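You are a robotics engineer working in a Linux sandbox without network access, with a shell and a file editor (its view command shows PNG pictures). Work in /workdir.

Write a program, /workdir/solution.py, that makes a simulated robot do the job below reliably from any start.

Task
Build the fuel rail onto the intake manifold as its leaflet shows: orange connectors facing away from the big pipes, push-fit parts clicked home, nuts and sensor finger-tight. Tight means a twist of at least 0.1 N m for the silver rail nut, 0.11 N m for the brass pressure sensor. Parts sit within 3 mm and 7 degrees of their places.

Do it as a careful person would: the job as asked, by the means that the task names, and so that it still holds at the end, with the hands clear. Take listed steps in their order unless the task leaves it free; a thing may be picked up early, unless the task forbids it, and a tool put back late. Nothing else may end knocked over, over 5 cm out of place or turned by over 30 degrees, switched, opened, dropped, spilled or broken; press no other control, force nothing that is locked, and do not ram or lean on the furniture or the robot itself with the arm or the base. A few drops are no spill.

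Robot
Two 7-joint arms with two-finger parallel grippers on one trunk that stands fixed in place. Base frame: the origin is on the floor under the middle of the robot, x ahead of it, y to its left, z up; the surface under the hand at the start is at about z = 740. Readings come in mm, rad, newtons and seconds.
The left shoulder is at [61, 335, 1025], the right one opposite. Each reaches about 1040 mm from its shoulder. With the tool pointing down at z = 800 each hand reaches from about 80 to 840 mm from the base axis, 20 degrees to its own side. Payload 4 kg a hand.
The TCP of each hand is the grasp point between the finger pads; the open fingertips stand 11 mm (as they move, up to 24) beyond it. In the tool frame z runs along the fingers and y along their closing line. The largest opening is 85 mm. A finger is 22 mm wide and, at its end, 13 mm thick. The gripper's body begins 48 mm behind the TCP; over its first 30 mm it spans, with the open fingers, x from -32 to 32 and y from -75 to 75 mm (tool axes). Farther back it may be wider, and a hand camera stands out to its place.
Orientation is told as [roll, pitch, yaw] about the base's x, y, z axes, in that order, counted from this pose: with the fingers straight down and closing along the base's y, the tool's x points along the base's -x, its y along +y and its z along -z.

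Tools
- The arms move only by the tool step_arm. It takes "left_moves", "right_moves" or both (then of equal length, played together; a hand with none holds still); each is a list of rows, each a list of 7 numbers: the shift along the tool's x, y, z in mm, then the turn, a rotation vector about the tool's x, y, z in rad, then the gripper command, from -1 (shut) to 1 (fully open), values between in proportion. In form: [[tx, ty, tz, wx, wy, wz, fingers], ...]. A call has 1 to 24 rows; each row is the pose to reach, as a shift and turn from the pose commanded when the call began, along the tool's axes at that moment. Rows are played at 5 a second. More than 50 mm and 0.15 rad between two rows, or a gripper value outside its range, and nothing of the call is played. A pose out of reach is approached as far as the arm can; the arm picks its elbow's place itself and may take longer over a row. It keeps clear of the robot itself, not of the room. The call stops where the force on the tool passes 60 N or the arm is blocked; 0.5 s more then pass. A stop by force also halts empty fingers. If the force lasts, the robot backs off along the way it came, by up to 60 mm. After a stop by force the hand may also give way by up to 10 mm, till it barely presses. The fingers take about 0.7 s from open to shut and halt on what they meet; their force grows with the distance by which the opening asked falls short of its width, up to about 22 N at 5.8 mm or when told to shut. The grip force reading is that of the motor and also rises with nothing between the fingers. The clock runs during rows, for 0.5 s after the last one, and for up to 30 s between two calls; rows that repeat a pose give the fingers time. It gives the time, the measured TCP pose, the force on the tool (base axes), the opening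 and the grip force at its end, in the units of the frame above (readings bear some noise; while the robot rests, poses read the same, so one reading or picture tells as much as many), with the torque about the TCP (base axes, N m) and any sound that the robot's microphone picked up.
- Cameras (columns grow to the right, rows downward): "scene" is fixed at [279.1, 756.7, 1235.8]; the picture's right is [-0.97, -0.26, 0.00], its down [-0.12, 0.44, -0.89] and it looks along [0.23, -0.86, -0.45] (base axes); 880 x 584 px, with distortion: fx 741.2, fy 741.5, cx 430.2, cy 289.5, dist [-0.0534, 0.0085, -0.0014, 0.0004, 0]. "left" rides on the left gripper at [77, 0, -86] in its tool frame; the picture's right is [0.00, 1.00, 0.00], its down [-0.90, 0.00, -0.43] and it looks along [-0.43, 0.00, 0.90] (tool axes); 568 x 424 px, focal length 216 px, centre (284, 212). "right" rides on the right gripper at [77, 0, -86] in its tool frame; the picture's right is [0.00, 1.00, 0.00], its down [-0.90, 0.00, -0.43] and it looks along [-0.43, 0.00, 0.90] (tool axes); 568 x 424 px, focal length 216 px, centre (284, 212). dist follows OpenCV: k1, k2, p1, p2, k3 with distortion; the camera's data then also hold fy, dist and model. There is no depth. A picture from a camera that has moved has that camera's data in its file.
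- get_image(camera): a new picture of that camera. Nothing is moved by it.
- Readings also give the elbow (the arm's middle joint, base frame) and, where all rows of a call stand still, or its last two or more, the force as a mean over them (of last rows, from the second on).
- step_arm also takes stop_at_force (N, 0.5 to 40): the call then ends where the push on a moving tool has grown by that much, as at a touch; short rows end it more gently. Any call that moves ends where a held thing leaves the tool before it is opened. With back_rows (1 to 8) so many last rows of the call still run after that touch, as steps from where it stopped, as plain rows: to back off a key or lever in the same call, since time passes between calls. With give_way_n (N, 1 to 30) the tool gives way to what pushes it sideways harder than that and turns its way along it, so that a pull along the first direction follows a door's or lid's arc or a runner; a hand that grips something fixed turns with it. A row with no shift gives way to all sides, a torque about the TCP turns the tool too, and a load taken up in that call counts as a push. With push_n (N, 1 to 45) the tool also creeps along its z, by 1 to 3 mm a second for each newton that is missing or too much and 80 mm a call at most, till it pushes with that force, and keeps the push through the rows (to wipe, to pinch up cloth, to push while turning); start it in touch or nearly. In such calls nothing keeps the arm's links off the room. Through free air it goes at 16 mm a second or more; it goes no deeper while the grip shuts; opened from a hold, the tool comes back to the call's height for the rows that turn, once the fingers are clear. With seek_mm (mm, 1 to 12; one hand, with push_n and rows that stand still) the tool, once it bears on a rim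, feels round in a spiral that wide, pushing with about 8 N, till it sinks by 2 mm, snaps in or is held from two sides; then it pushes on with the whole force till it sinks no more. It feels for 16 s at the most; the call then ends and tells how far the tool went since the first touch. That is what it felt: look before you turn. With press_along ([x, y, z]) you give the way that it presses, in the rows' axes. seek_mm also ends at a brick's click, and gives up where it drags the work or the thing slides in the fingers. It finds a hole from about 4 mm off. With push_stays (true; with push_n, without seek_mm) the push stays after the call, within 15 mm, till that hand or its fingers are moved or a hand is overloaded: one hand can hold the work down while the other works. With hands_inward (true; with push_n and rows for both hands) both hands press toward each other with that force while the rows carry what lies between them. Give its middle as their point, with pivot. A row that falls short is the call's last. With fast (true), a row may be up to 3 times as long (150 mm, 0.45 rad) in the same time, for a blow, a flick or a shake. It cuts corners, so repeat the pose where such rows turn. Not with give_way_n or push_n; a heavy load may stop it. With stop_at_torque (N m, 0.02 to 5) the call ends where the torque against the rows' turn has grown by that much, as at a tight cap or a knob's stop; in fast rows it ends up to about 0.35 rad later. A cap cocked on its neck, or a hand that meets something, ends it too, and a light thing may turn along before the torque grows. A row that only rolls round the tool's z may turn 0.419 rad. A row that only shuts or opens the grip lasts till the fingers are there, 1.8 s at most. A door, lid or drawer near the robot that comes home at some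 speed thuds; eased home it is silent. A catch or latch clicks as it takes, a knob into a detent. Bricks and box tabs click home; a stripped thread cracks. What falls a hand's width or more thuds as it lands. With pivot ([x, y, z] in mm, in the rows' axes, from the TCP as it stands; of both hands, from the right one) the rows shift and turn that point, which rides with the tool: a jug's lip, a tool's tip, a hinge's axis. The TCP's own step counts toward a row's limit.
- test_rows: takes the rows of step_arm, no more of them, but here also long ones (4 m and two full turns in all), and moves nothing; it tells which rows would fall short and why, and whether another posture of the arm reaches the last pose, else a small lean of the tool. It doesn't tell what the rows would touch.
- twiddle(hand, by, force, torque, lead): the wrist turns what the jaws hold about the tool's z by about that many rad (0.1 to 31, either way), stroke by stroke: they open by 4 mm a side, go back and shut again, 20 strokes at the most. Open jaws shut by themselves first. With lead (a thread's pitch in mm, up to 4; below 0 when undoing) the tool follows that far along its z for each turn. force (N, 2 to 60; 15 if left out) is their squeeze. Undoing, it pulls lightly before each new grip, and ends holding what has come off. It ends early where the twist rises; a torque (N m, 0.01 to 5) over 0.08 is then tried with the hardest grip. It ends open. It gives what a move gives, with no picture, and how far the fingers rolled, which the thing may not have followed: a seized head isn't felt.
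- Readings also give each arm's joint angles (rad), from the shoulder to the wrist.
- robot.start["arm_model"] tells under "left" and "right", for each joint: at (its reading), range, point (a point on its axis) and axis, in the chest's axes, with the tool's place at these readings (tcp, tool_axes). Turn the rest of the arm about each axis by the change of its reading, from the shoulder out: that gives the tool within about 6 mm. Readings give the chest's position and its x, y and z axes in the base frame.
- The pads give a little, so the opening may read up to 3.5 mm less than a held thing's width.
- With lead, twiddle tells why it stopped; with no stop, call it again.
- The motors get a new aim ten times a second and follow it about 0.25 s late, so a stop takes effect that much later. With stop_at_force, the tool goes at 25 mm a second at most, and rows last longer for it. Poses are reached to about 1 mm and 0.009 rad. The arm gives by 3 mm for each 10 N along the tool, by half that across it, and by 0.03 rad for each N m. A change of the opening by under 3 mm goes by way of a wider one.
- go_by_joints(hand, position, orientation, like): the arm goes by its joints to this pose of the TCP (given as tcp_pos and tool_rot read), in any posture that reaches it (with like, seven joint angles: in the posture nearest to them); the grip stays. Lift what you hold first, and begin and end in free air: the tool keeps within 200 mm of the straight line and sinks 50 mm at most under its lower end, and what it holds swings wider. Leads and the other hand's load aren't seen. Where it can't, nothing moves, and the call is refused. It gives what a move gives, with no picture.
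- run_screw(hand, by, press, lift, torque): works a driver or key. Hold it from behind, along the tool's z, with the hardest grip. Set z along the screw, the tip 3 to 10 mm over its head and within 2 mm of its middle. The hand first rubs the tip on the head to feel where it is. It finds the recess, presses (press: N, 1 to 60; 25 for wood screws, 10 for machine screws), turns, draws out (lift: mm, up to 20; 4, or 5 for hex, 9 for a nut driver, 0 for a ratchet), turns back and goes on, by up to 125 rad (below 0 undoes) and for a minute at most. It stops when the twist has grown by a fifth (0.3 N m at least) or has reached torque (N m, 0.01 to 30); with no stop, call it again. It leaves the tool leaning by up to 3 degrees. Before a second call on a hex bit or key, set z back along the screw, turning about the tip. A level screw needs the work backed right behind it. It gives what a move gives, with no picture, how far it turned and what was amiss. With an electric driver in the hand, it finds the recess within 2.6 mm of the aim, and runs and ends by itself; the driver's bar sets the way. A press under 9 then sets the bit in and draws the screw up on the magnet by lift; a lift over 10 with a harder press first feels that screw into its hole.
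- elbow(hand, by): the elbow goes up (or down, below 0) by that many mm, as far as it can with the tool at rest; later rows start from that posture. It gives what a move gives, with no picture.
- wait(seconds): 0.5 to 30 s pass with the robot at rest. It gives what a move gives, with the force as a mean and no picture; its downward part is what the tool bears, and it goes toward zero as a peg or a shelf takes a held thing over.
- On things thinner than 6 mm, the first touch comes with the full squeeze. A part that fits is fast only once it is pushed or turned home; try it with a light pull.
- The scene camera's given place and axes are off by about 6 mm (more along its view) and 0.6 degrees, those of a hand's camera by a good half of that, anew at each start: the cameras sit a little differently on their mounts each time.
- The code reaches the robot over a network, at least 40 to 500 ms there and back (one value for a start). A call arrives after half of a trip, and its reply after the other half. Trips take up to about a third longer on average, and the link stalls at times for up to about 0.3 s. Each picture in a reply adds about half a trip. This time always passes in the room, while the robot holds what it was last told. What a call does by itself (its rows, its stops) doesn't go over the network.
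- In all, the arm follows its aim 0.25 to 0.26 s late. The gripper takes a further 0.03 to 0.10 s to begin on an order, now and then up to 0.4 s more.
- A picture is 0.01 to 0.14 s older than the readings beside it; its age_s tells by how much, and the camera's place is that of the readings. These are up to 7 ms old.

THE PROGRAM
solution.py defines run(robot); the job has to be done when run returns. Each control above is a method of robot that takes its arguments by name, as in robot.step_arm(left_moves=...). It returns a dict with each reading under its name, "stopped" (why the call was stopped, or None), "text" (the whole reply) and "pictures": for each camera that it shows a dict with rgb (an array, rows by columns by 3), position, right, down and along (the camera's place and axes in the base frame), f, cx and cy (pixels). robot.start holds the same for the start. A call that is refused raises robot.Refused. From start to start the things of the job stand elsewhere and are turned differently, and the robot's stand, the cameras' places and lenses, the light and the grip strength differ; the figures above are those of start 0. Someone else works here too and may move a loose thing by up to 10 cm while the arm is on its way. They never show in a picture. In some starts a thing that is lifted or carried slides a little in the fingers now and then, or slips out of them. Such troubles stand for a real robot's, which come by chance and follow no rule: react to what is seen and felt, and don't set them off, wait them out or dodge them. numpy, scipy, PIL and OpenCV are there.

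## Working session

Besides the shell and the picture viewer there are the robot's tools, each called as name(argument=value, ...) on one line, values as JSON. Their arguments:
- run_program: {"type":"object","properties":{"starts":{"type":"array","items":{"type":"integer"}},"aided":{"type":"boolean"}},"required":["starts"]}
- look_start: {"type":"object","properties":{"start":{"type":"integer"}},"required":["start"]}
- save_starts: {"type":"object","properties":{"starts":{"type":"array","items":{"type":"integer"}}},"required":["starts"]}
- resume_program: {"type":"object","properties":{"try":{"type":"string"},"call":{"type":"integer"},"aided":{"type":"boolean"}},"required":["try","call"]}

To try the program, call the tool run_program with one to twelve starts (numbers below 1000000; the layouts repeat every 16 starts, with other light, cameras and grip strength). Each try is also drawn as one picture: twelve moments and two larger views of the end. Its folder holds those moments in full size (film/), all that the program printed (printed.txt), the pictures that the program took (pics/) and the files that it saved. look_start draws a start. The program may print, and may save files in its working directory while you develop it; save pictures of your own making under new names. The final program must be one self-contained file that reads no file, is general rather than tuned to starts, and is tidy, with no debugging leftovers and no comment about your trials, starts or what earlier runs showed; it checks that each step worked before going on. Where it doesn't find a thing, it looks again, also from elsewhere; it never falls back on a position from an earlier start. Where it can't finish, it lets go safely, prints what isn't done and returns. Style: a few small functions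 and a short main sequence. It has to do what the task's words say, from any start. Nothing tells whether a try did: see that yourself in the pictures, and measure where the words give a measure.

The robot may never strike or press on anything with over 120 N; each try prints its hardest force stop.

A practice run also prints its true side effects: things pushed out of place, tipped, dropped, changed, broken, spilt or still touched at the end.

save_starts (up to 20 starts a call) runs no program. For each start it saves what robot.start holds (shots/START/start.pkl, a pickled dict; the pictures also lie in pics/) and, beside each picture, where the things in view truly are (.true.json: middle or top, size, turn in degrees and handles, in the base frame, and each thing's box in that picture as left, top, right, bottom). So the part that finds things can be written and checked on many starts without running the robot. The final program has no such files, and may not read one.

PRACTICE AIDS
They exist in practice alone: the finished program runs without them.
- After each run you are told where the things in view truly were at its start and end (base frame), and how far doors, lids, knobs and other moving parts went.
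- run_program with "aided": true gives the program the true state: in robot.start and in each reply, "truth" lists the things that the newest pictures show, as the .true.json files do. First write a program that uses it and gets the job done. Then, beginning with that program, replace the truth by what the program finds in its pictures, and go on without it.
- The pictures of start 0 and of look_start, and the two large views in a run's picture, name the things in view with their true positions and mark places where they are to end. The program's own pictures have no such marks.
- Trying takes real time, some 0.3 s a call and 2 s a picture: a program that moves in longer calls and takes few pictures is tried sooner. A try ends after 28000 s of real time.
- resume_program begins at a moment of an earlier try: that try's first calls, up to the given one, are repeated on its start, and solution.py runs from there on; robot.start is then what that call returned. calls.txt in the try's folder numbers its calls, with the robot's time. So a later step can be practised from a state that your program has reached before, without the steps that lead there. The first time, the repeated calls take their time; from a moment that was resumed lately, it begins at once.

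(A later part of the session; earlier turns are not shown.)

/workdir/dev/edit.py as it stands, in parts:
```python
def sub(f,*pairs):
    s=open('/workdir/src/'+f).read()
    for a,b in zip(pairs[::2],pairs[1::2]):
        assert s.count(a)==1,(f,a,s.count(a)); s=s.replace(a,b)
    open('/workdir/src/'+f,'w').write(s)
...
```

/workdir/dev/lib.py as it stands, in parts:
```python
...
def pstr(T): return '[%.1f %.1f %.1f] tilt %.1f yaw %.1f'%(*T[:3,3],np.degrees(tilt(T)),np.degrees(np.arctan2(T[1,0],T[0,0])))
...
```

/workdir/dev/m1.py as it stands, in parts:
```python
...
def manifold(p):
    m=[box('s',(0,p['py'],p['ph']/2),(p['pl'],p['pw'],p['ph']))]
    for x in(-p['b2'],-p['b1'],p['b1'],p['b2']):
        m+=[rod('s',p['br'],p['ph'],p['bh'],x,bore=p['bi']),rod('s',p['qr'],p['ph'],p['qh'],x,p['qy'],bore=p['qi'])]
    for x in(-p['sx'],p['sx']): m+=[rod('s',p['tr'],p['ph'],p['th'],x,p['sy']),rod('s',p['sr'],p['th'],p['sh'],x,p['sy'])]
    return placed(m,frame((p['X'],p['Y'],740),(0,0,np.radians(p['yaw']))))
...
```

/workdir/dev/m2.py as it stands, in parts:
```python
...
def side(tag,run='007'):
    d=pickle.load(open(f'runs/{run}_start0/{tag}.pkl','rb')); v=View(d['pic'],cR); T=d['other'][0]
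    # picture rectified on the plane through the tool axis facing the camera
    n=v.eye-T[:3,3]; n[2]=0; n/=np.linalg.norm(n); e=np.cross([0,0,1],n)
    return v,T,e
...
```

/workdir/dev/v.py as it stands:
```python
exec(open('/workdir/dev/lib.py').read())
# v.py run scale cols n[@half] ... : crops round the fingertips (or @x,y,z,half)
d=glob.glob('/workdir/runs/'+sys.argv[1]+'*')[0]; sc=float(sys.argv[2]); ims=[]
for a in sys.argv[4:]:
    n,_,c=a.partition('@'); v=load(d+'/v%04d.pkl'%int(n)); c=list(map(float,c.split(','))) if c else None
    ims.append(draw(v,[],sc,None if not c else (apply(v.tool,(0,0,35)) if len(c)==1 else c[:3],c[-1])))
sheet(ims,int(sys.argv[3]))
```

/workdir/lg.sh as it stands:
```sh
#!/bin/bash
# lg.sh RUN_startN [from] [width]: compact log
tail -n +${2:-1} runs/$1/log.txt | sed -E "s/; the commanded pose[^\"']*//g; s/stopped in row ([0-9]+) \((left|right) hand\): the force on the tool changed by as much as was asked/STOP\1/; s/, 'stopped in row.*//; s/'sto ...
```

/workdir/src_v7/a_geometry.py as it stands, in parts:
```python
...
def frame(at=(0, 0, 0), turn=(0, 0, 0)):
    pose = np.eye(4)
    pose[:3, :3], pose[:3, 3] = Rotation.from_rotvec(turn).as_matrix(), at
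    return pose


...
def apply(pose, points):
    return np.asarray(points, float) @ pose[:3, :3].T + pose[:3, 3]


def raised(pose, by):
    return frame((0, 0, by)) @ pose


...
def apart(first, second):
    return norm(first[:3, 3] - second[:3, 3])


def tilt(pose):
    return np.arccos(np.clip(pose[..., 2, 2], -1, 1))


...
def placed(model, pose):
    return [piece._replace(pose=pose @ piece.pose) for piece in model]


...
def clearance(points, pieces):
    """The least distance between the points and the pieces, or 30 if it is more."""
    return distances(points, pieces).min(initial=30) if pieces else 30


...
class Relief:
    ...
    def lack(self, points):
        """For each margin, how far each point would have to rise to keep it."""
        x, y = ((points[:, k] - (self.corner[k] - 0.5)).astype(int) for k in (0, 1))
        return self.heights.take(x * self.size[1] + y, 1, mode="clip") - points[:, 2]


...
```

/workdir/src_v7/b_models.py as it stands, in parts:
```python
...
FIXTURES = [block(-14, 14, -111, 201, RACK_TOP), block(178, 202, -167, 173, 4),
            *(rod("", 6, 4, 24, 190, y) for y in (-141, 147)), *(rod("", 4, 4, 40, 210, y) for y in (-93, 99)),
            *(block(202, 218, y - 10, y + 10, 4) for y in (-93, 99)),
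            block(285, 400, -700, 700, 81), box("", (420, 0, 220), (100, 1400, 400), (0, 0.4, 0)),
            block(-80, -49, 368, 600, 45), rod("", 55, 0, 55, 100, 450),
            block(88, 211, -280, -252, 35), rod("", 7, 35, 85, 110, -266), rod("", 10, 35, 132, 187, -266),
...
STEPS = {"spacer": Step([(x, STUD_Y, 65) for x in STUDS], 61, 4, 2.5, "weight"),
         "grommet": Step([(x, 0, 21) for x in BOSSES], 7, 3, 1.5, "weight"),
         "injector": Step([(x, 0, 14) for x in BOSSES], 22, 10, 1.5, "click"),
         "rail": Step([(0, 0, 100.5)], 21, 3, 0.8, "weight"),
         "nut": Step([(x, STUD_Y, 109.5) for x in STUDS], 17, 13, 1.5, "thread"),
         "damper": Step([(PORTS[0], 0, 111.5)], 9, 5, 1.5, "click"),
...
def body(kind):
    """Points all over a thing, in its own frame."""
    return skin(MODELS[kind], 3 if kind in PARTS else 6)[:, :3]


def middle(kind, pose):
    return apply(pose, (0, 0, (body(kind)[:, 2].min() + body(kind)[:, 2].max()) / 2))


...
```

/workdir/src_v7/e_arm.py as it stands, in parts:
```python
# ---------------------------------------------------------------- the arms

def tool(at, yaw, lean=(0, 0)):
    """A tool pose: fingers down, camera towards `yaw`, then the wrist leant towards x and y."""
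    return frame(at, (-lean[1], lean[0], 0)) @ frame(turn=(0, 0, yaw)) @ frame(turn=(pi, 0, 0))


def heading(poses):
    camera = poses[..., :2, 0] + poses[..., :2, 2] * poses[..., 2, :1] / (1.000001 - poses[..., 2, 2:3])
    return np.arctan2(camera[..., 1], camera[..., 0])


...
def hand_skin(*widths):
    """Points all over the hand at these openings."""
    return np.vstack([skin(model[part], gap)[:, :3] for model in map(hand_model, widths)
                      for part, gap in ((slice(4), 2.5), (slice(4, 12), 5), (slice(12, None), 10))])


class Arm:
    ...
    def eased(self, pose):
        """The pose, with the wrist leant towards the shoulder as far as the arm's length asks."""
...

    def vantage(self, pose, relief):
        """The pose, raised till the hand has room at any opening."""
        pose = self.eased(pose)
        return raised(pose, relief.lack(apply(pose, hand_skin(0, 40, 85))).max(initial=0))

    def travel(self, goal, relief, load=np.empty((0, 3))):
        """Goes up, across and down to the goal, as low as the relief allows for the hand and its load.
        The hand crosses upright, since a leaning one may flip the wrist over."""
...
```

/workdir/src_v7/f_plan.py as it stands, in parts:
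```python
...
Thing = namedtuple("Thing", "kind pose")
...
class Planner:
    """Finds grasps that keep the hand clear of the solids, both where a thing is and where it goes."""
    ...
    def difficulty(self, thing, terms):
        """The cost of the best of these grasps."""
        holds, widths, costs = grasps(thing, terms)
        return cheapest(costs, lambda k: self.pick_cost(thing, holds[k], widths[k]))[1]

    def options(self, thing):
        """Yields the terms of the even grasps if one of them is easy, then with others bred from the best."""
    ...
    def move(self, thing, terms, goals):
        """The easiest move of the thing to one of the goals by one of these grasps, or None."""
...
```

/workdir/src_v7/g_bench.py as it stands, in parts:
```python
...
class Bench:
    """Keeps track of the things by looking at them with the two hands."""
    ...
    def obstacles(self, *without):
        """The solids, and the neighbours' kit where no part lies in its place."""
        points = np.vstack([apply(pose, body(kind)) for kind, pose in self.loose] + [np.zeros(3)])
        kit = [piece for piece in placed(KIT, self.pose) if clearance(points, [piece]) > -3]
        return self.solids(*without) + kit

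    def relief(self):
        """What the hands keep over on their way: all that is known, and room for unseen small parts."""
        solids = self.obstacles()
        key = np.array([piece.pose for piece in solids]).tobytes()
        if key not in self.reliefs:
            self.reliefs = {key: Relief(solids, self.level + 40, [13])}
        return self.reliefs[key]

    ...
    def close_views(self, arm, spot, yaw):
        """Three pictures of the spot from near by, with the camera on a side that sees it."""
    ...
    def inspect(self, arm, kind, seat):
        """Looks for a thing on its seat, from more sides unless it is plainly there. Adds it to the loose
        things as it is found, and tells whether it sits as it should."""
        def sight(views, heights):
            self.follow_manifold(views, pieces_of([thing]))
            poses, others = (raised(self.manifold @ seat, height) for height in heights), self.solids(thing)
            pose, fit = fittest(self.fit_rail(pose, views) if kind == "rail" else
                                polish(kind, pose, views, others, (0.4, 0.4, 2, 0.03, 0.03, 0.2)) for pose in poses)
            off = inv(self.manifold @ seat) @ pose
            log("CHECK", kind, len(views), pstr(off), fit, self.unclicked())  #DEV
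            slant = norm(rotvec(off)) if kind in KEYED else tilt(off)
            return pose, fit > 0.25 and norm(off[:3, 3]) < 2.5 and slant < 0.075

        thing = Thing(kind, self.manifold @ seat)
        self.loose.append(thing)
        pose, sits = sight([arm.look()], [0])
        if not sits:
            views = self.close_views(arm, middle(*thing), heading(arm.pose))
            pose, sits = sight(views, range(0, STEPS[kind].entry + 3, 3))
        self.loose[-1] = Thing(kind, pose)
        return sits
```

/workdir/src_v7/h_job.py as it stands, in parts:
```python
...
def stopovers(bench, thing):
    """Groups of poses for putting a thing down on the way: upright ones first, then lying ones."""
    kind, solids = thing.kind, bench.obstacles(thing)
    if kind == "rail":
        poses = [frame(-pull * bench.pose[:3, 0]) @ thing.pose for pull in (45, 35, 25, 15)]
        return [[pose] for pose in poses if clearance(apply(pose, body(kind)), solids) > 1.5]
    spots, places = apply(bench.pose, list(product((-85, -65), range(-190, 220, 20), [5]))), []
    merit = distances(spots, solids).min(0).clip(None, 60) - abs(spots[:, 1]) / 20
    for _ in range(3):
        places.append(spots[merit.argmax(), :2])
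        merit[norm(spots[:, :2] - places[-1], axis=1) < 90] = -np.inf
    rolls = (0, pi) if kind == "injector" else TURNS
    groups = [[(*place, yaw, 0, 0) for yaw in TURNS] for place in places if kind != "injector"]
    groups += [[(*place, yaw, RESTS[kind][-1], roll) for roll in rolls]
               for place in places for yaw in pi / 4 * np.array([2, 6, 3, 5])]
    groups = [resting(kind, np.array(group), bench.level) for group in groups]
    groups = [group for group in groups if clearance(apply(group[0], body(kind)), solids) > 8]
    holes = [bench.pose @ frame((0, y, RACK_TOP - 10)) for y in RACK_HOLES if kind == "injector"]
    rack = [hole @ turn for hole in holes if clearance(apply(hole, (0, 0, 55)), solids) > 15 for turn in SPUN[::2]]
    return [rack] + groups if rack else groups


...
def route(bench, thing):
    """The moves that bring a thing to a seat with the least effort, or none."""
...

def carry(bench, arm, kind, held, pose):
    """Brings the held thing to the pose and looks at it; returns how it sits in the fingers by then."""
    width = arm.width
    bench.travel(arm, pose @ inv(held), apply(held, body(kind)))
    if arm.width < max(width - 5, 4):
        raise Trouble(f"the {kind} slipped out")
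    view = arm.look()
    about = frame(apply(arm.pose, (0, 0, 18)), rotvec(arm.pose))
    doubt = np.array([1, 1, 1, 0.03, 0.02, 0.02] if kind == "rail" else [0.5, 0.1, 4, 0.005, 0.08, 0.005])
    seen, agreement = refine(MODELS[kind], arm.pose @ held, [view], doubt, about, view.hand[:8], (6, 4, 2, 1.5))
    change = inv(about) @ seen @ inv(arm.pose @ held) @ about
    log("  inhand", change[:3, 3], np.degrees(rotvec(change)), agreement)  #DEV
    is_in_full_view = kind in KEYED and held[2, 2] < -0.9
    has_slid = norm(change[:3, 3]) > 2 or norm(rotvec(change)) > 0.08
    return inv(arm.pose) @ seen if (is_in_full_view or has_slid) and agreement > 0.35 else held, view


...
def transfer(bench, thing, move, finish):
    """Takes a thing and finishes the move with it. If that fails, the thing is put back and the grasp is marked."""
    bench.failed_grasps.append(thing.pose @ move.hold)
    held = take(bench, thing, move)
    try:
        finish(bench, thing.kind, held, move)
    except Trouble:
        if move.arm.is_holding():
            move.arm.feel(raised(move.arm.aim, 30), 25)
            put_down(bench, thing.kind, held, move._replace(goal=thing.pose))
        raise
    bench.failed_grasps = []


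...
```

```bash
cd /workdir && grep -E "CALIBRATED" runs/027_start63/log.txt; cat > dev/r1.py <<'E'
exec(open('/workdir/dev/lib.py').read())
def log_reply(*a): pass
class R: start={f'{s}_{k}':v for s in('left','right') for k,v in dict(tcp_pos=(400,0,1000),tool_rot=(0,0,0),gripper_width=85,**{'joint angles':[0]*7}).items()}
def P(x,y,z,yaw): return frame((x,y,z),(0,0,np.radians(yaw)))
def setup(bench,man,rail):
    B=Bench(R); B.pose=bench; B.manifold=man
    B.fitted=[Thing(k,frame(p)) for k in('spacer','grommet','injector') for p in STEPS[k].seats]
    B.loose=[Thing('rail',rail)]; return B
def mstr(p,mv):
    a,b=p@mv.hold,mv.goal@mv.hold
    return '%s%d %.0f>%.0f T%.1f x%.0f -> %s'%(mv.arm.side[0],mv.width,180-np.degrees(tilt(a)),180-np.degrees(tilt(b)),mv.tightness,mv.hold[0,3],pstr(mv.goal))
if __name__=='__main__':
    B=setup(P(435.3,-50,739.5,0),P(520.5,-29.4,740,-87.3),P(688.5,-61.4,761.3,98))
    th=B.loose[0]; solids=B.obstacles(th)
    print('clear now',clearance(apply(th.pose,body('rail')),solids))
    for pull in (15,25,35,45): print(pull,clearance(apply(frame((-pull,0,0))@th.pose,body('rail')),solids))
    pl=Planner(B,solids)
    for terms in pl.options(th):
        for rank in range(3):
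            t=terms[terms[:,0]==rank]; print(rank,len(t),pl.difficulty(th,t))
    print([mstr(th.pose,m) for m in route(B,th)])
E
python3 dev/r1.py; python3 dev/v.py 027_start63 1.3 2 429 431 443 468
```

```text
CALIBRATED [-0.38, -1.79, 2.66] [435.4 -0.5 740.0] tilt 0.0 yaw 0.1 0.97
CALIBRATED [-4.1, -1.65, 0.94] [435.5 -0.0 739.4] tilt 0.0 yaw 0.1 0.959
clear now -1.2437935368352555
15 -1.3364147107713
25 -2.5284842333342157
35 -4.304131081828039
45 -3.961543006896409
0 246 20
1 648 0.45831526168037917
2 648 0.6000000000000002
0 1026 20
1 1428 0.3053143425845149
2 1428 0.6000000000000002
[]Traceback (most recent call last):
  File "/workdir/dev/v.py", line 5, in <module>
    n,_,c=a.partition('@'); v=load(d+'/v%04d.pkl'%int(n)); c=list(map(float,c.split(','))) if c else None
                              ~~~~^^^^^^^^^^^^^^^^^^^^^^^
  File "<string>", line 8, in load
FileNotFoundError: [Errno 2] No such file or directory: '/workdir/runs/027_start63/v0468.pkl'
```

View /workdir/pics/s.png

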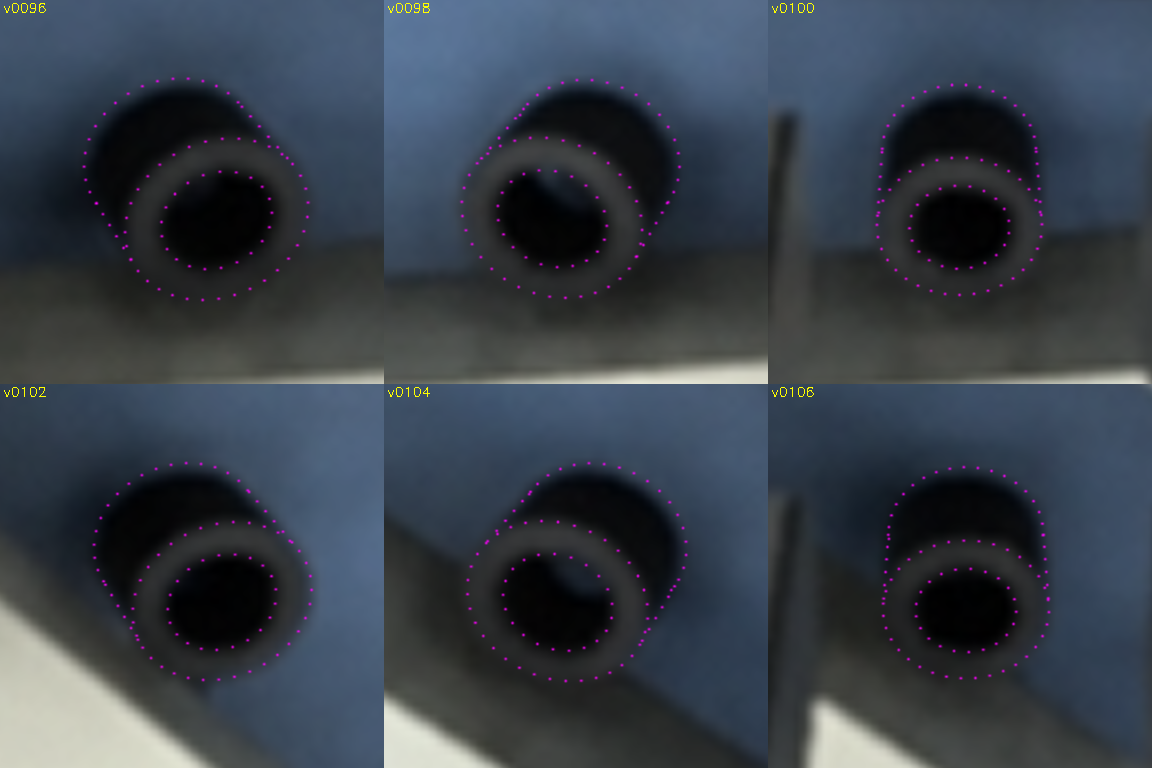

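```bash
cd /workdir && sed -i 's/P(435.3,-50,739.5,0)/P(435.5,0,739.5,0)/' dev/r1.py && python3 dev/r1.py; python3 dev/v.py 027_start63 1.2 2 429 431 443 469
```

```text
clear now -1.04379353683521
15 -2.299867720387339
25 -3.0411805443661777
35 -1.5519324392023761
45 -2.7675393590920607
0 246 20
1 648 0.45831526168037917
2 648 0.6000000000000002
0 1026 20
1 1428 0.3175878286212442
2 1428 0.6000000000000002
[]
```

View /workdir/pics/s.png

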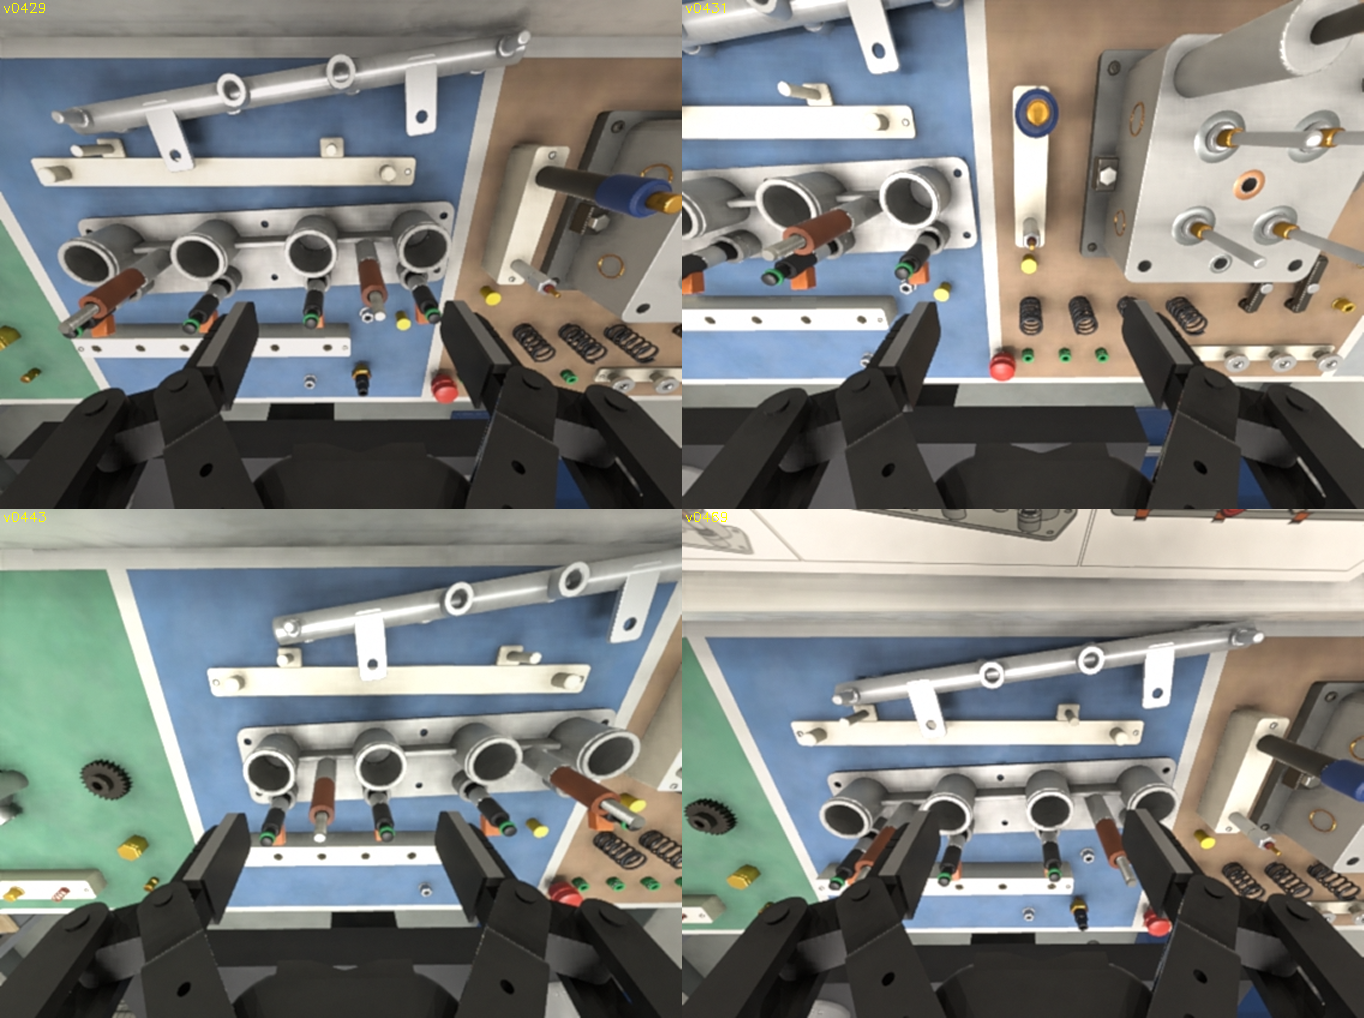

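```bash
cd /workdir && n=$(grep -n "TAKE damper" runs/027_start72/log.txt | head -1 | cut -d: -f1); ./lg.sh 027_start72 $((n-1)) 150 | head -150 | grep -v -E "^ #.*(look)" | awk 'NR<28 || /inhand|TROUBLE|TAKE|manifold/ || (/peck/ && NR%3==0)' | head -60; echo; grep -n -E "^(SURVEY|TROUBLE)|found nut|^   nut" runs/027_start52/log.txt | cut -c1-120
```

```text
EXAMINE damper [403.4 225.6 752.5] tilt 80.3 yaw -2.8 -> [403.3 226.1 750.4] tilt 76.5 yaw -2.9 0.48
TAKE damper right 34 lean 13.487 9.786 T 0.0 [300.1 109.5 753.0] tilt 80.2 yaw 90.0
 #491 r 1299.5 [401.0 249.1 818.3] h2.30 w 42.4 
 #492 r 1305.0 [420.3 223.2 818.3] h-0.05 l-0.23,0.01 w 42.4 
 #493 r 1305.8 [419.7 224.4 818.4] h-0.05 l-0.23,0.01 w 42.4 
 #494 r 1308.3 [417.9 223.5 780.9] h-0.05 l-0.23,0.01 w 42.4 Mz 0.03 
 #495 r 1309.9 [418.7 225.4 771.2] h-0.05 l-0.23,0.01 w 42.4 
 #496 r 1311.2 [418.9 225.2 771.0] h-0.05 l-0.23,0.01 w 32.2 Mz 0.04 
 #497 r 1313.3 [419.3 225.9 802.8] h-0.05 l-0.23,0.01 w 32.2 
 #498 r 1318.8 [301.0 125.5 782.6] h1.57 l-0.00,-0.17 w 32.2 Mz 0.03 
 inhand [0.07,0.03,-0.11] [0.01,0.39,0.02] 0.551
 #500 r 1319.9 [301.5 125.8 775.6] h1.57 l-0.00,-0.17 w 32.2 
 #501 r 1321.3 [300.0 127.6 771.5] h1.57 l-0.00,-0.17 w 32.2 
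 peck [0,0] -1.037 [-0.15,1.18]
 #502 r 1322.4 [300.0 127.6 771.5] h1.58 l-0.00,-0.17 w 41.8 
 #503 r 1324.6 [299.1 121.0 805.6] h1.58 l-0.00,-0.17 w 41.8 
 #504 r 1326.7 [237.5 124.5 818.3] h1.57 w 41.8 
 #506 r 1328.4 [361.7 127.9 821.4] h1.57 w 41.8 Mz 0.03 
 #508 r 1329.9 [301.1 156.9 821.1] h1.57 w 41.8 Mz -0.03 
EXAMINE damper [300.1 109.5 753.0] tilt 80.2 yaw 90.0 -> [301.3 110.3 751.4] tilt 77.8 yaw 92.3 0.502
TAKE damper right 34 lean 17.803 60.259 T 0.0 [516.7 13.0 850.5] tilt 0.3 yaw -13.2
 #510 r 1338.7 [300.4 136.1 816.7] h1.62 l-0.02,0.31 w 41.8 
 #511 r 1340.9 [299.8 136.3 780.6] h1.62 l-0.02,0.31 w 41.8 
 #512 r 1342.3 [300.8 135.0 771.4] h1.62 l-0.02,0.31 w 41.8 
 #513 r 1343.5 [300.0 135.6 771.8] h1.62 l-0.02,0.31 w 32.6 
 #514 r 1345.5 [300.2 135.6 802.2] h1.62 l-0.02,0.31 w 32.6 
 #515 r 1351.5 [489.7 24.0 907.9] h-0.10 w 32.6 
 inhand [0.1,-0.05,1.98] [-0.03,9.16,-0.02] 0.687
 manifold [-0.15,-0.34,0.04] -1.983 0.778
 peck [0,0] 8.503 [-0.18,-0.21]
 peck [-0.7,0.56] 8.503 [-0.67,0.52]
 inhand [0.09,0.01,-0.14] [0.01,0.95,0.01] 0.816
 manifold [0.15,-0.12,0.15] 0.893 0.725
 peck [0,0] 8.361 [0.79,-0.11]
 peck [-1.45,0.88] 8.761 [-1.93,0.49]
 peck [0.93,-1.42] 7.961 [1.43,-1.4]
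 inhand [-0.03,0.0,-0.87] [0.0,0.62,0.0] 0.754
 manifold [0.21,0.19,0.09] 0.703 0.729
 peck [0,0] 8.575 [0.28,0.84]
 peck [-2.57,-0.41] 8.675 [-2.9,-0.4]
 peck [1.64,-2.02] 8.175 [0.4,-1.53]
 peck [0.93,2.43] 8.575 [1.86,1.71]

74:  found nut 0.778
75:SURVEY [567.5 85.3 739.2] tilt 0.1 yaw -91.4 
91:   nut [451.2 -88.1 739.7] tilt 0.0 yaw 178.0
210:TROUBLE the fingers did not shut on the grommet
252:  found nut 0.82
253:SURVEY [567.5 85.3 739.1] tilt 0.1 yaw -91.4 
265:   nut [451.0 -88.3 739.7] tilt 0.0 yaw 0.0
693:TROUBLE no nut is in sight
728:  found nut 0.736
729:SURVEY [567.4 85.4 739.3] tilt 0.2 yaw -91.4 
734:   nut [703.7 34.1 739.4] tilt 0.0 yaw 0.0
```

```bash
cd /workdir && n=$(grep -n "TAKE damper right 34 lean 17.8" runs/027_start72/log.txt | head -1 | cut -d: -f1); ./lg.sh 027_start72 $((n+6)) 150 | head -12; m=$(grep -n "TROUBLE the damper" runs/027_start72/log.txt | cut -d: -f1); ./lg.sh 027_start72 $((m-14)) 150 | grep -v -E "^ #.*(look)" | grep -E "inhand|TROUBLE|TAKE|EXAMINE|peck|push|CHECK|damper" | head -20; ls runs/027_start72/v05[0-6]*; python3 dev/v.py 027_start72 3 3 499@70 517@70 518@70 2>&1 | tail -1
```

```text
 #515 r 1351.5 [489.7 24.0 907.9] h-0.10 w 32.6 
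 #516 r 1354.9 [500.5 14.8 896.1] h-0.23 l-1.02,0.24 w 32.6 
 #517 look r
 inhand [0.1,-0.05,1.98] [-0.03,9.16,-0.02] 0.687
 manifold [-0.15,-0.34,0.04] -1.983 0.778
 #518 r 1356.8 [501.4 16.0 893.7] h-0.23 l-0.87,0.20 w 32.6 
 #519 r 1358.1 [502.4 15.9 891.6] h-0.23 l-0.87,0.20 w 32.6 Mz 0.04 {"STOP4's line,as far along as the tool got"}
 peck [0,0] 8.503 [-0.18,-0.21]
 #520 r 1358.9 [501.9 16.7 895.1] h-0.23 l-0.87,0.20 w 32.6 Mz -0.04 
 #521 r 1359.8 [502.2 16.2 893.1] h-0.23 l-0.86,0.20 w 32.6 
 #522 r 1361.4 [503.4 15.6 891.5] h-0.23 l-0.86,0.20 w 32.6 Mz -0.05 {"STOP5's line,as far along as the tool got"}
 peck [0,0] 8.403 [0.54,-0.57]
 peck [-0.85,2.46] 8.675 [-1.66,2.29]
 inhand [-0.16,0.05,2.11] [0.01,6.58,0.0] 0.615
 peck [0,0] -0.309 [0.21,0.11]
TROUBLE the damper found no way in
 found damper 0.564
 damper [302.5 110.6 752.4] tilt 80.2 yaw 89.2 
EXAMINE damper [302.5 110.6 752.4] tilt 80.2 yaw 89.2 -> [302.6 110.7 750.9] tilt 77.6 yaw 88.9 0.489
TAKE damper right 33 lean 12.446 9.786 T -0.0 [300.1 209.5 753.0] tilt 80.2 yaw 90.0
 inhand [-0.29,0.14,0.09] [0.17,0.01,0.04] 0.453
 peck [0,0] -0.34 [-0.42,0.69]
EXAMINE damper [300.1 209.5 753.0] tilt 80.2 yaw 90.0 -> [298.3 209.4 751.2] tilt 78.0 yaw 90.9 0.561
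TAKE damper left 34 lean 22.731 60.144 T 0.0 [517.1 12.7 851.0] tilt 0.2 yaw 16.8
 inhand [0.08,0.02,0.1] [-0.03,-1.85,0.05] 0.55
 peck [0,0] 1.481 [0.11,-0.86]
 push 0.581
CHECK damper 1 [0.3 0.0 -0.4] tilt 0.7 yaw 0.0 0.457 -1
EXAMINE sensor [267.0 52.9 740.0] tilt 0.0 yaw 62.4 -> [266.3 52.9 739.5] tilt 0.0 yaw 166.6 0.639
TAKE sensor left 25 lean 0.022 0.253 T 0.0 [514.6 88.2 850.5] tilt 0.3 yaw -148.3
 inhand [0.19,0.11,2.0] [0.32,1.56,-0.01] 0.724
 peck [0,0] 2.757 [-0.57,-0.07]
runs/027_start72/v0505.pkl
runs/027_start72/v0507.pkl
runs/027_start72/v0509.pkl
runs/027_start72/v0517.pkl
runs/027_start72/v0537.pkl
runs/027_start72/v0566.pkl
FileNotFoundError: [Errno 2] No such file or directory: '/workdir/runs/027_start72/v0518.pkl'
```

```bash
cd /workdir && cat dev/edit.py && python3 - <<'E'
exec(open('dev/edit.py').read())
sub('h_job.py','''        poses = [frame(-pull * bench.pose[:3, 0]) @ thing.pose for pull in (45, 35, 25, 15)]
        return [[pose] for pose in poses if clearance(apply(pose, body(kind)), solids) > 1.5]
''','''        turn = (0, 0, np.copysign(pi / 2, thing.pose[1, 0]))
        poses = [bench.pose @ frame((x, y, 22), turn) for x in (-60, 230, 242) for y in range(-60, 61, 30)]
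        poses.sort(key=lambda pose: apart(pose, thing.pose))
        return [[pose] for pose in poses if clearance(apply(pose, body(kind)), solids) > 2.5]
''')
sub('e_arm.py','''    def vantage(self, pose, relief):
        """The pose, raised till the hand has room at any opening."""
        pose = self.eased(pose)
        return raised(pose, relief.lack(apply(pose, hand_skin(0, 40, 85))).max(initial=0))

    def travel(self, goal, relief, load=np.empty((0, 3))):
''','''    def vantage(self, pose, relief, load=NO_LOAD):
        """The pose, raised till the hand, at any opening, and its load have room."""
        pose = self.eased(pose)
        return raised(pose, relief.lack(apply(pose, np.vstack([hand_skin(0, 40, 85), load]))).max(initial=0))

    def travel(self, goal, relief, load=NO_LOAD):
''')
sub('e_arm.py','''# ---------------------------------------------------------------- the arms

''','''# ---------------------------------------------------------------- the arms

NO_LOAD = np.empty((0, 3))


''')
sub('h_job.py','''def carry(bench, arm, kind, held, pose):
''','''def draw_in(bench, arm, load):
    """Brings a load from near the front edge in over the bench, before it is carried far or high."""
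    inner = bench.pose[0, 3] - 40
    if (offset := inner - apply(arm.aim, load)[:, 0].mean()) > 20:
        upright = tool(arm.aim[:3, 3] + (offset, 0, 0), heading(arm.aim))
        bench.travel(arm, arm.vantage(upright, bench.relief(), load), load)


def carry(bench, arm, kind, held, pose):
''')
sub('h_job.py','''    try:
        finish(bench, thing.kind, held, move)
''','''    try:
        draw_in(bench, move.arm, apply(held, body(thing.kind)))
        finish(bench, thing.kind, held, move)
''')
sub('g_bench.py','''            views = self.close_views(arm, middle(*thing), heading(arm.pose))
''','''            views = self.close_views(arm, middle(*thing), np.arctan2(-self.manifold[1, 1], -self.manifold[0, 1]))
''')
E
python3 dev/r1.py
```

```text
def sub(f,*pairs):
    s=open('/workdir/src/'+f).read()
    for a,b in zip(pairs[::2],pairs[1::2]):
        assert s.count(a)==1,(f,a,s.count(a)); s=s.replace(a,b)
    open('/workdir/src/'+f,'w').write(s)
def between(f,a,b):
    s=open('/workdir/src/'+f).read(); i=s.index(a); return s[i:s.index(b,i)] if b else s[i:]
clear now -1.04379353683521
15 -2.299867720387339
25 -3.0411805443661777
35 -1.5519324392023761
45 -2.7675393590920607
0 246 20
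1 648 0.45831526168037917
2 648 0.6000000000000002
0 1026 20
1 1428 0.3175878286212442
2 1428 0.6000000000000002
['r20 15>15 T0.0 x34 -> [677.5 -30.0 761.5] tilt 0.0 yaw 90.0', 'r20 30>30 T0.2 x-2 -> [520.5 -29.4 840.5] tilt 0.0 yaw -87.3']
```

```bash
cd /workdir && cat runs/02[567]_start*/log.txt | grep -o "'heard': '[^']*'" | sort | uniq -c; cat runs/02[67]_start*/log.txt | grep "tight at" | awk '{printf "%.1f ", $3}'; echo; cat > dev/r2.py <<'E'
exec(open('/workdir/dev/r1.py').read().split("if __name__")[0])
rng=np.random.default_rng(int(sys.argv[1])); n=0
while n<12:
    bench=P(rng.choice([335,385,435,485,535]) if 0 else rng.choice([385,435,485,505]),rng.choice([-50,0,50,100,150]),739.5,0)
    flip=rng.random()<.3
    man=bench@P((125 if flip else 75)+rng.uniform(-12,12),rng.uniform(-30,30),.5,(90 if flip else -90)+rng.uniform(-7,7))
    rail=bench@P(rng.uniform(220,275),rng.uniform(-80,80),22,rng.choice([-90,90])+rng.uniform(-12,12))
    B=setup(bench,man,rail); th=B.loose[0]
    if clearance(apply(rail,body('rail')),B.obstacles(th))<0 or clearance(apply(man,body('manifold')),placed(FIXTURES,bench))<0: continue
    n+=1; t0=time.time(); r=route(B,th)
    print(bench[:2,3],flip,pstr(inv(bench)@rail),[mstr(th.pose,m._replace(goal=inv(bench)@m.goal)).split(' x')[0]+pstr(inv(bench)@m.goal)[:14] for m in r] or 'NONE','%.0fs'%(time.time()-t0))
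E
nproc; for k in 1 2 3; do python3 dev/r2.py $k > /tmp/r2_$k.txt 2>&1 & done; wait; cat /tmp/r2_*.txt
```

```text
     15 'heard': 'pop'
      1 'heard': 'pop, pop'
      1 'heard': 'pop, pop, pop'
    190 'heard': 'snap'
      3 'heard': 'thud'
2.4 2.5 2.1 2.3 2.5 1.8 1.7 1.5 1.8 2.5 1.6 1.8 2.4 1.7 1.9 2.7 3.6 2.6 1.8 3.0 1.6 1.3 2.5 2.5 2.1 2.6 1.5 2.5 2.1 2.6 1.0 2.6 1.2 2.2 2.1 2.0 1.0 2.8 2.4 3.0 2.0 1.3 2.7 2.6 1.5 2.2 1.4 2.4 2.8 1.0 2.4 2.9 1.7 2.2 1.7 2.7 0.8 
2
[435.  50.] True [246.7 76.9 22.0] tilt 0.0 yaw 95.4 ['l20 15>15 T0.2[242.0 30.0 22', 'l20 30>30 T0.0[119.3 15.0 10'] 3s
[505. 100.] True [267.0 57.8 22.0] tilt 0.0 yaw 89.3 ['l20 15>15 T0.2[242.0 -30.0 2', 'l20 30>30 T0.0[132.3 -18.5 1'] 1s
[435. 150.] False [233.8 -68.0 22.0] tilt 0.0 yaw 91.0 ['l20 15>15 T0.4[77.4 -12.7 10'] 1s
[435. 150.] True [253.0 -38.3 22.0] tilt 0.0 yaw 84.9 ['l20 15>15 T0.0[242.0 -30.0 2', 'l20 33>33 T0.0[115.8 -8.4 10'] 1s
[435.  50.] True [238.6 -58.9 22.0] tilt 0.0 yaw 87.3 ['r20 15>15 T0.4[115.2 27.8 10'] 1s
[505. -50.] True [233.8 -63.9 22.0] tilt 0.0 yaw 89.4 ['r20 15>15 T0.2[230.0 -30.0 2', 'r20 15>15 T0.2[124.5 -6.8 10'] 1s
[435. -50.] False [231.9 -28.5 22.0] tilt 0.0 yaw 91.0 ['r20 15>15 T0.4[78.5 -13.3 10'] 1s
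[385.  50.] False [222.1 -65.3 22.0] tilt 0.0 yaw 101.8 ['l20 0>0 T0.0[230.0 -30.0 2', 'l20 15>15 T0.2[86.4 -19.8 10'] 1s
[385.  50.] False [242.9 33.3 22.0] tilt 0.0 yaw 85.4 ['l20 30>30 T0.0[64.2 10.9 101'] 1s
[435. -50.] False [241.7 -58.0 22.0] tilt 0.0 yaw 91.3 ['r20 15>15 T0.0[242.0 -30.0 2', 'r20 30>30 T0.2[83.9 -18.2 10'] 1s
[505. -50.] False [234.5 34.3 22.0] tilt 0.0 yaw 96.3 ['r20 15>15 T0.2[72.5 -12.7 10'] 0s
[435.   0.] False [249.6 62.0 22.0] tilt 0.0 yaw 87.8 ['r20 15>15 T0.0[242.0 -30.0 2', 'r20 33>33 T0.4[80.2 -10.8 10'] 1s
[485.  50.] False [225.5 -73.8 22.0] tilt 0.0 yaw -85.2 ['r20 15>15 T0.2[71.1 1.4 101.'] 2s
[485.  50.] False [252.6 42.5 22.0] tilt 0.0 yaw 82.7 ['l20 15>15 T0.0[230.0 30.0 22', 'l20 15>15 T0.4[83.0 -6.9 101'] 1s
[505. 100.] True [244.6 48.7 22.0] tilt 0.0 yaw 91.1 ['r20 41>41 T0.2[119.1 7.2 101'] 1s
[435. 150.] True [229.4 -55.4 22.0] tilt 0.0 yaw 88.4 ['l20 15>15 T0.2[113.3 23.6 10'] 1s
[485.  50.] True [237.8 -51.0 22.0] tilt 0.0 yaw 82.3 ['l20 15>15 T0.4[130.6 -26.5 1'] 1s
[435.  50.] False [244.4 33.5 22.0] tilt 0.0 yaw 86.3 ['l20 15>15 T0.0[242.0 -30.0 2', 'l20 30>30 T0.4[85.7 -23.5 10'] 1s
[485.   0.] False [264.9 -25.1 22.0] tilt 0.0 yaw 86.8 ['r20 30>30 T0.2[230.0 -30.0 2', 'r20 15>15 T0.2[66.1 18.8 101'] 1s
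[505. 150.] False [248.8 -28.0 22.0] tilt 0.0 yaw 85.4 ['l20 30>30 T0.4[68.9 25.0 101'] 1s
[485. -50.] False [256.1 61.1 22.0] tilt 0.0 yaw 93.0 ['r20 30>30 T0.0[230.0 -30.0 2', 'r20 15>15 T0.2[80.9 -28.5 10'] 1s
[435.  50.] True [228.2 67.8 22.0] tilt 0.0 yaw -86.4 ['l20 15>15 T0.2[124.4 -16.9 1'] 1s
[485.   0.] False [227.7 71.0 22.0] tilt 0.0 yaw 79.1 ['l20 15>15 T0.2[76.7 -29.6 10'] 1s
[435. 150.] True [262.4 58.2 22.0] tilt 0.0 yaw 89.3 ['l20 15>15 T0.2[242.0 30.0 22', 'l20 30>30 T0.0[135.5 15.1 10'] 1s
[505.   0.] False [232.0 52.8 22.0] tilt 0.0 yaw 94.4 ['l20 15>15 T0.2[70.2 14.5 101'] 2s
[485.   0.] False [266.7 -17.0 22.0] tilt 0.0 yaw 89.5 ['r20 15>15 T0.0[230.0 -30.0 2', 'r20 15>15 T0.4[81.2 22.7 101'] 1s
[485.   0.] False [237.0 -20.5 22.0] tilt 0.0 yaw -90.1 ['r20 15>15 T0.2[72.7 -14.1 10'] 1s
[485.  50.] False [246.4 -75.7 22.0] tilt 0.0 yaw 90.9 ['r20 15>15 T0.0[242.0 30.0 22', 'l20 33>33 T0.2[79.1 6.9 101.'] 1s
[505. -50.] True [234.9 -18.8 22.0] tilt 0.0 yaw 93.8 ['r20 15>15 T0.2[115.8 23.6 10'] 1s
[435. -50.] False [264.6 -10.5 22.0] tilt 0.0 yaw 91.5 ['r20 30>30 T0.4[230.0 -30.0 2', 'r20 15>15 T0.2[78.8 13.2 101'] 1s
[435.   0.] False [248.1 -26.2 22.0] tilt 0.0 yaw 88.4 ['r20 15>15 T0.0[242.0 30.0 22', 'l20 33>33 T0.2[78.6 4.6 101.'] 1s
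[435. 100.] False [245.5 49.3 22.0] tilt 0.0 yaw 97.2 ['l20 15>15 T0.2[242.0 -30.0 2', 'l20 33>33 T0.2[82.7 -17.4 10'] 1s
[435.   0.] False [234.2 36.9 22.0] tilt 0.0 yaw -87.8 ['l20 15>15 T0.2[64.1 -15.3 10'] 1s
[435. 150.] False [233.3 16.7 22.0] tilt 0.0 yaw 85.1 ['l20 15>15 T0.2[70.1 -10.5 10'] 0s
[385. -50.] False [253.7 -31.6 22.0] tilt 0.0 yaw 96.8 ['r20 15>15 T0.0[242.0 -30.0 2', 'r20 33>33 T0.2[76.6 -24.8 10'] 1s
[435.  50.] True [249.2 -39.6 22.0] tilt 0.0 yaw 97.3 ['l20 15>15 T0.0[242.0 -30.0 2', 'l20 30>30 T0.0[125.4 -21.2 1'] 0s
```

```bash
cd /workdir && cat > final.sh <<'E'
#!/bin/bash
# final.sh: the program without my logging
cat src/[a-y]_*.py | grep -v '#DEV' > ${1:-solution.py}; python3 -m py_compile ${1:-solution.py} && rm -rf __pycache__ /tmp/__pycache__
E
chmod +x final.sh; ./final.sh /tmp/f.py; wc -l /tmp/f.py; awk 'length>120{print FILENAME":"FNR": "$0}' /tmp/f.py; python3 - <<'E'
import re,ast
s=open('/tmp/f.py').read(); t=ast.parse(s)
names=[n.name for n in ast.walk(t) if isinstance(n,(ast.FunctionDef,ast.ClassDef))]+[x.id for n in t.body if isinstance(n,ast.Assign) for g in n.targets for x in ast.walk(g) if isinstance(x,ast.Name)]
print([n for n in names if len(re.findall(r'\b'+n+r'\b',s))<2])
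for f in ast.walk(t):
    if isinstance(f,ast.FunctionDef):
        st={n.id for n in ast.walk(f) if isinstance(n,ast.Name) and isinstance(n.ctx,ast.Store)}|{a.arg for a in f.args.args}; ld={n.id for n in ast.walk(f) if isinstance(n,ast.Name) and isinstance(n.ctx,ast.Load)}
        if st-ld-{'_','self'}: print(f.name,st-ld-{'_','self'})
print(sorted([(f.end_lineno-f.lineno+1,f.name) for f in ast.walk(t) if isinstance(f,ast.FunctionDef)])[-8:], len(names))
E
python3 -m pyflakes /tmp/f.py 2>&1 | head
```

```text
1537 /tmp/f.py
/tmp/f.py:235:        *(rod("", 14, 0, 44, 2, y) for y in (-267, -320, -374)), *(rod("", 7, 0, 12, -74, y) for y in (-266, -312, -359))]
/tmp/f.py:247:     "sensor": [rod("brass", 12, 9, 20), rod("brass", 4.7, 0, 9), rod("black", 9, 20, 32), rod("black", 7, 32, 41, bore=5)],
/tmp/f.py:257:            "brass": (35, 50, 0.32, 1, 40, 255), "yellow": (50, 66, 0.36, 1, 70, 255), "green": (125, 165, 0.4, 1, 40, 255),
/tmp/f.py:357:     mat = pixels[(pixels[..., 2] > 1.35 * pixels[..., 0]) & (pixels[..., 2] > 1.12 * pixels[..., 1]) & (pixels[..., 2] > 90)]
/tmp/f.py:516:             shown = np.array([(normal @ way).clip(0) * ~hidden(on + 0.1 * normal, 1e4 * way, model) for way in DIRECTIONS])
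/tmp/f.py:519:             self.groups.append((name, np.float32(np.vstack([on, around]).T), np.float32(np.c_[shown, -0.6 * beside] * share / 255),
/tmp/f.py:529:                 pixels = np.stack([x / z * view.focal + float(view.centre[0]), y / z * view.focal + float(view.centre[1])], -1)
/tmp/f.py:552:     for size, kept in ((1, 8), (0.8, 5), (0.7, 3), (0.6, 2), (0.5, 2), (0.4, 2), (0.3, 1), (0.25, 1), (0.2, 1), (0.1, 1)):
/tmp/f.py:559:         keep = [k for g in set(group) for k in order[group[order] == g][:kept] if fits[k] > fits.max() - 0.15 - 0.4 * size]
['run', '__call__']
press {'height'}
install {'height'}
[(20, 'calibrate'), (20, 'inspect'), (20, 'refine'), (21, 'skin'), (22, 'stopovers'), (23, 'move'), (24, 'calibrate'), (25, 'locate')] 205
python3.13: No module named pyflakes
```

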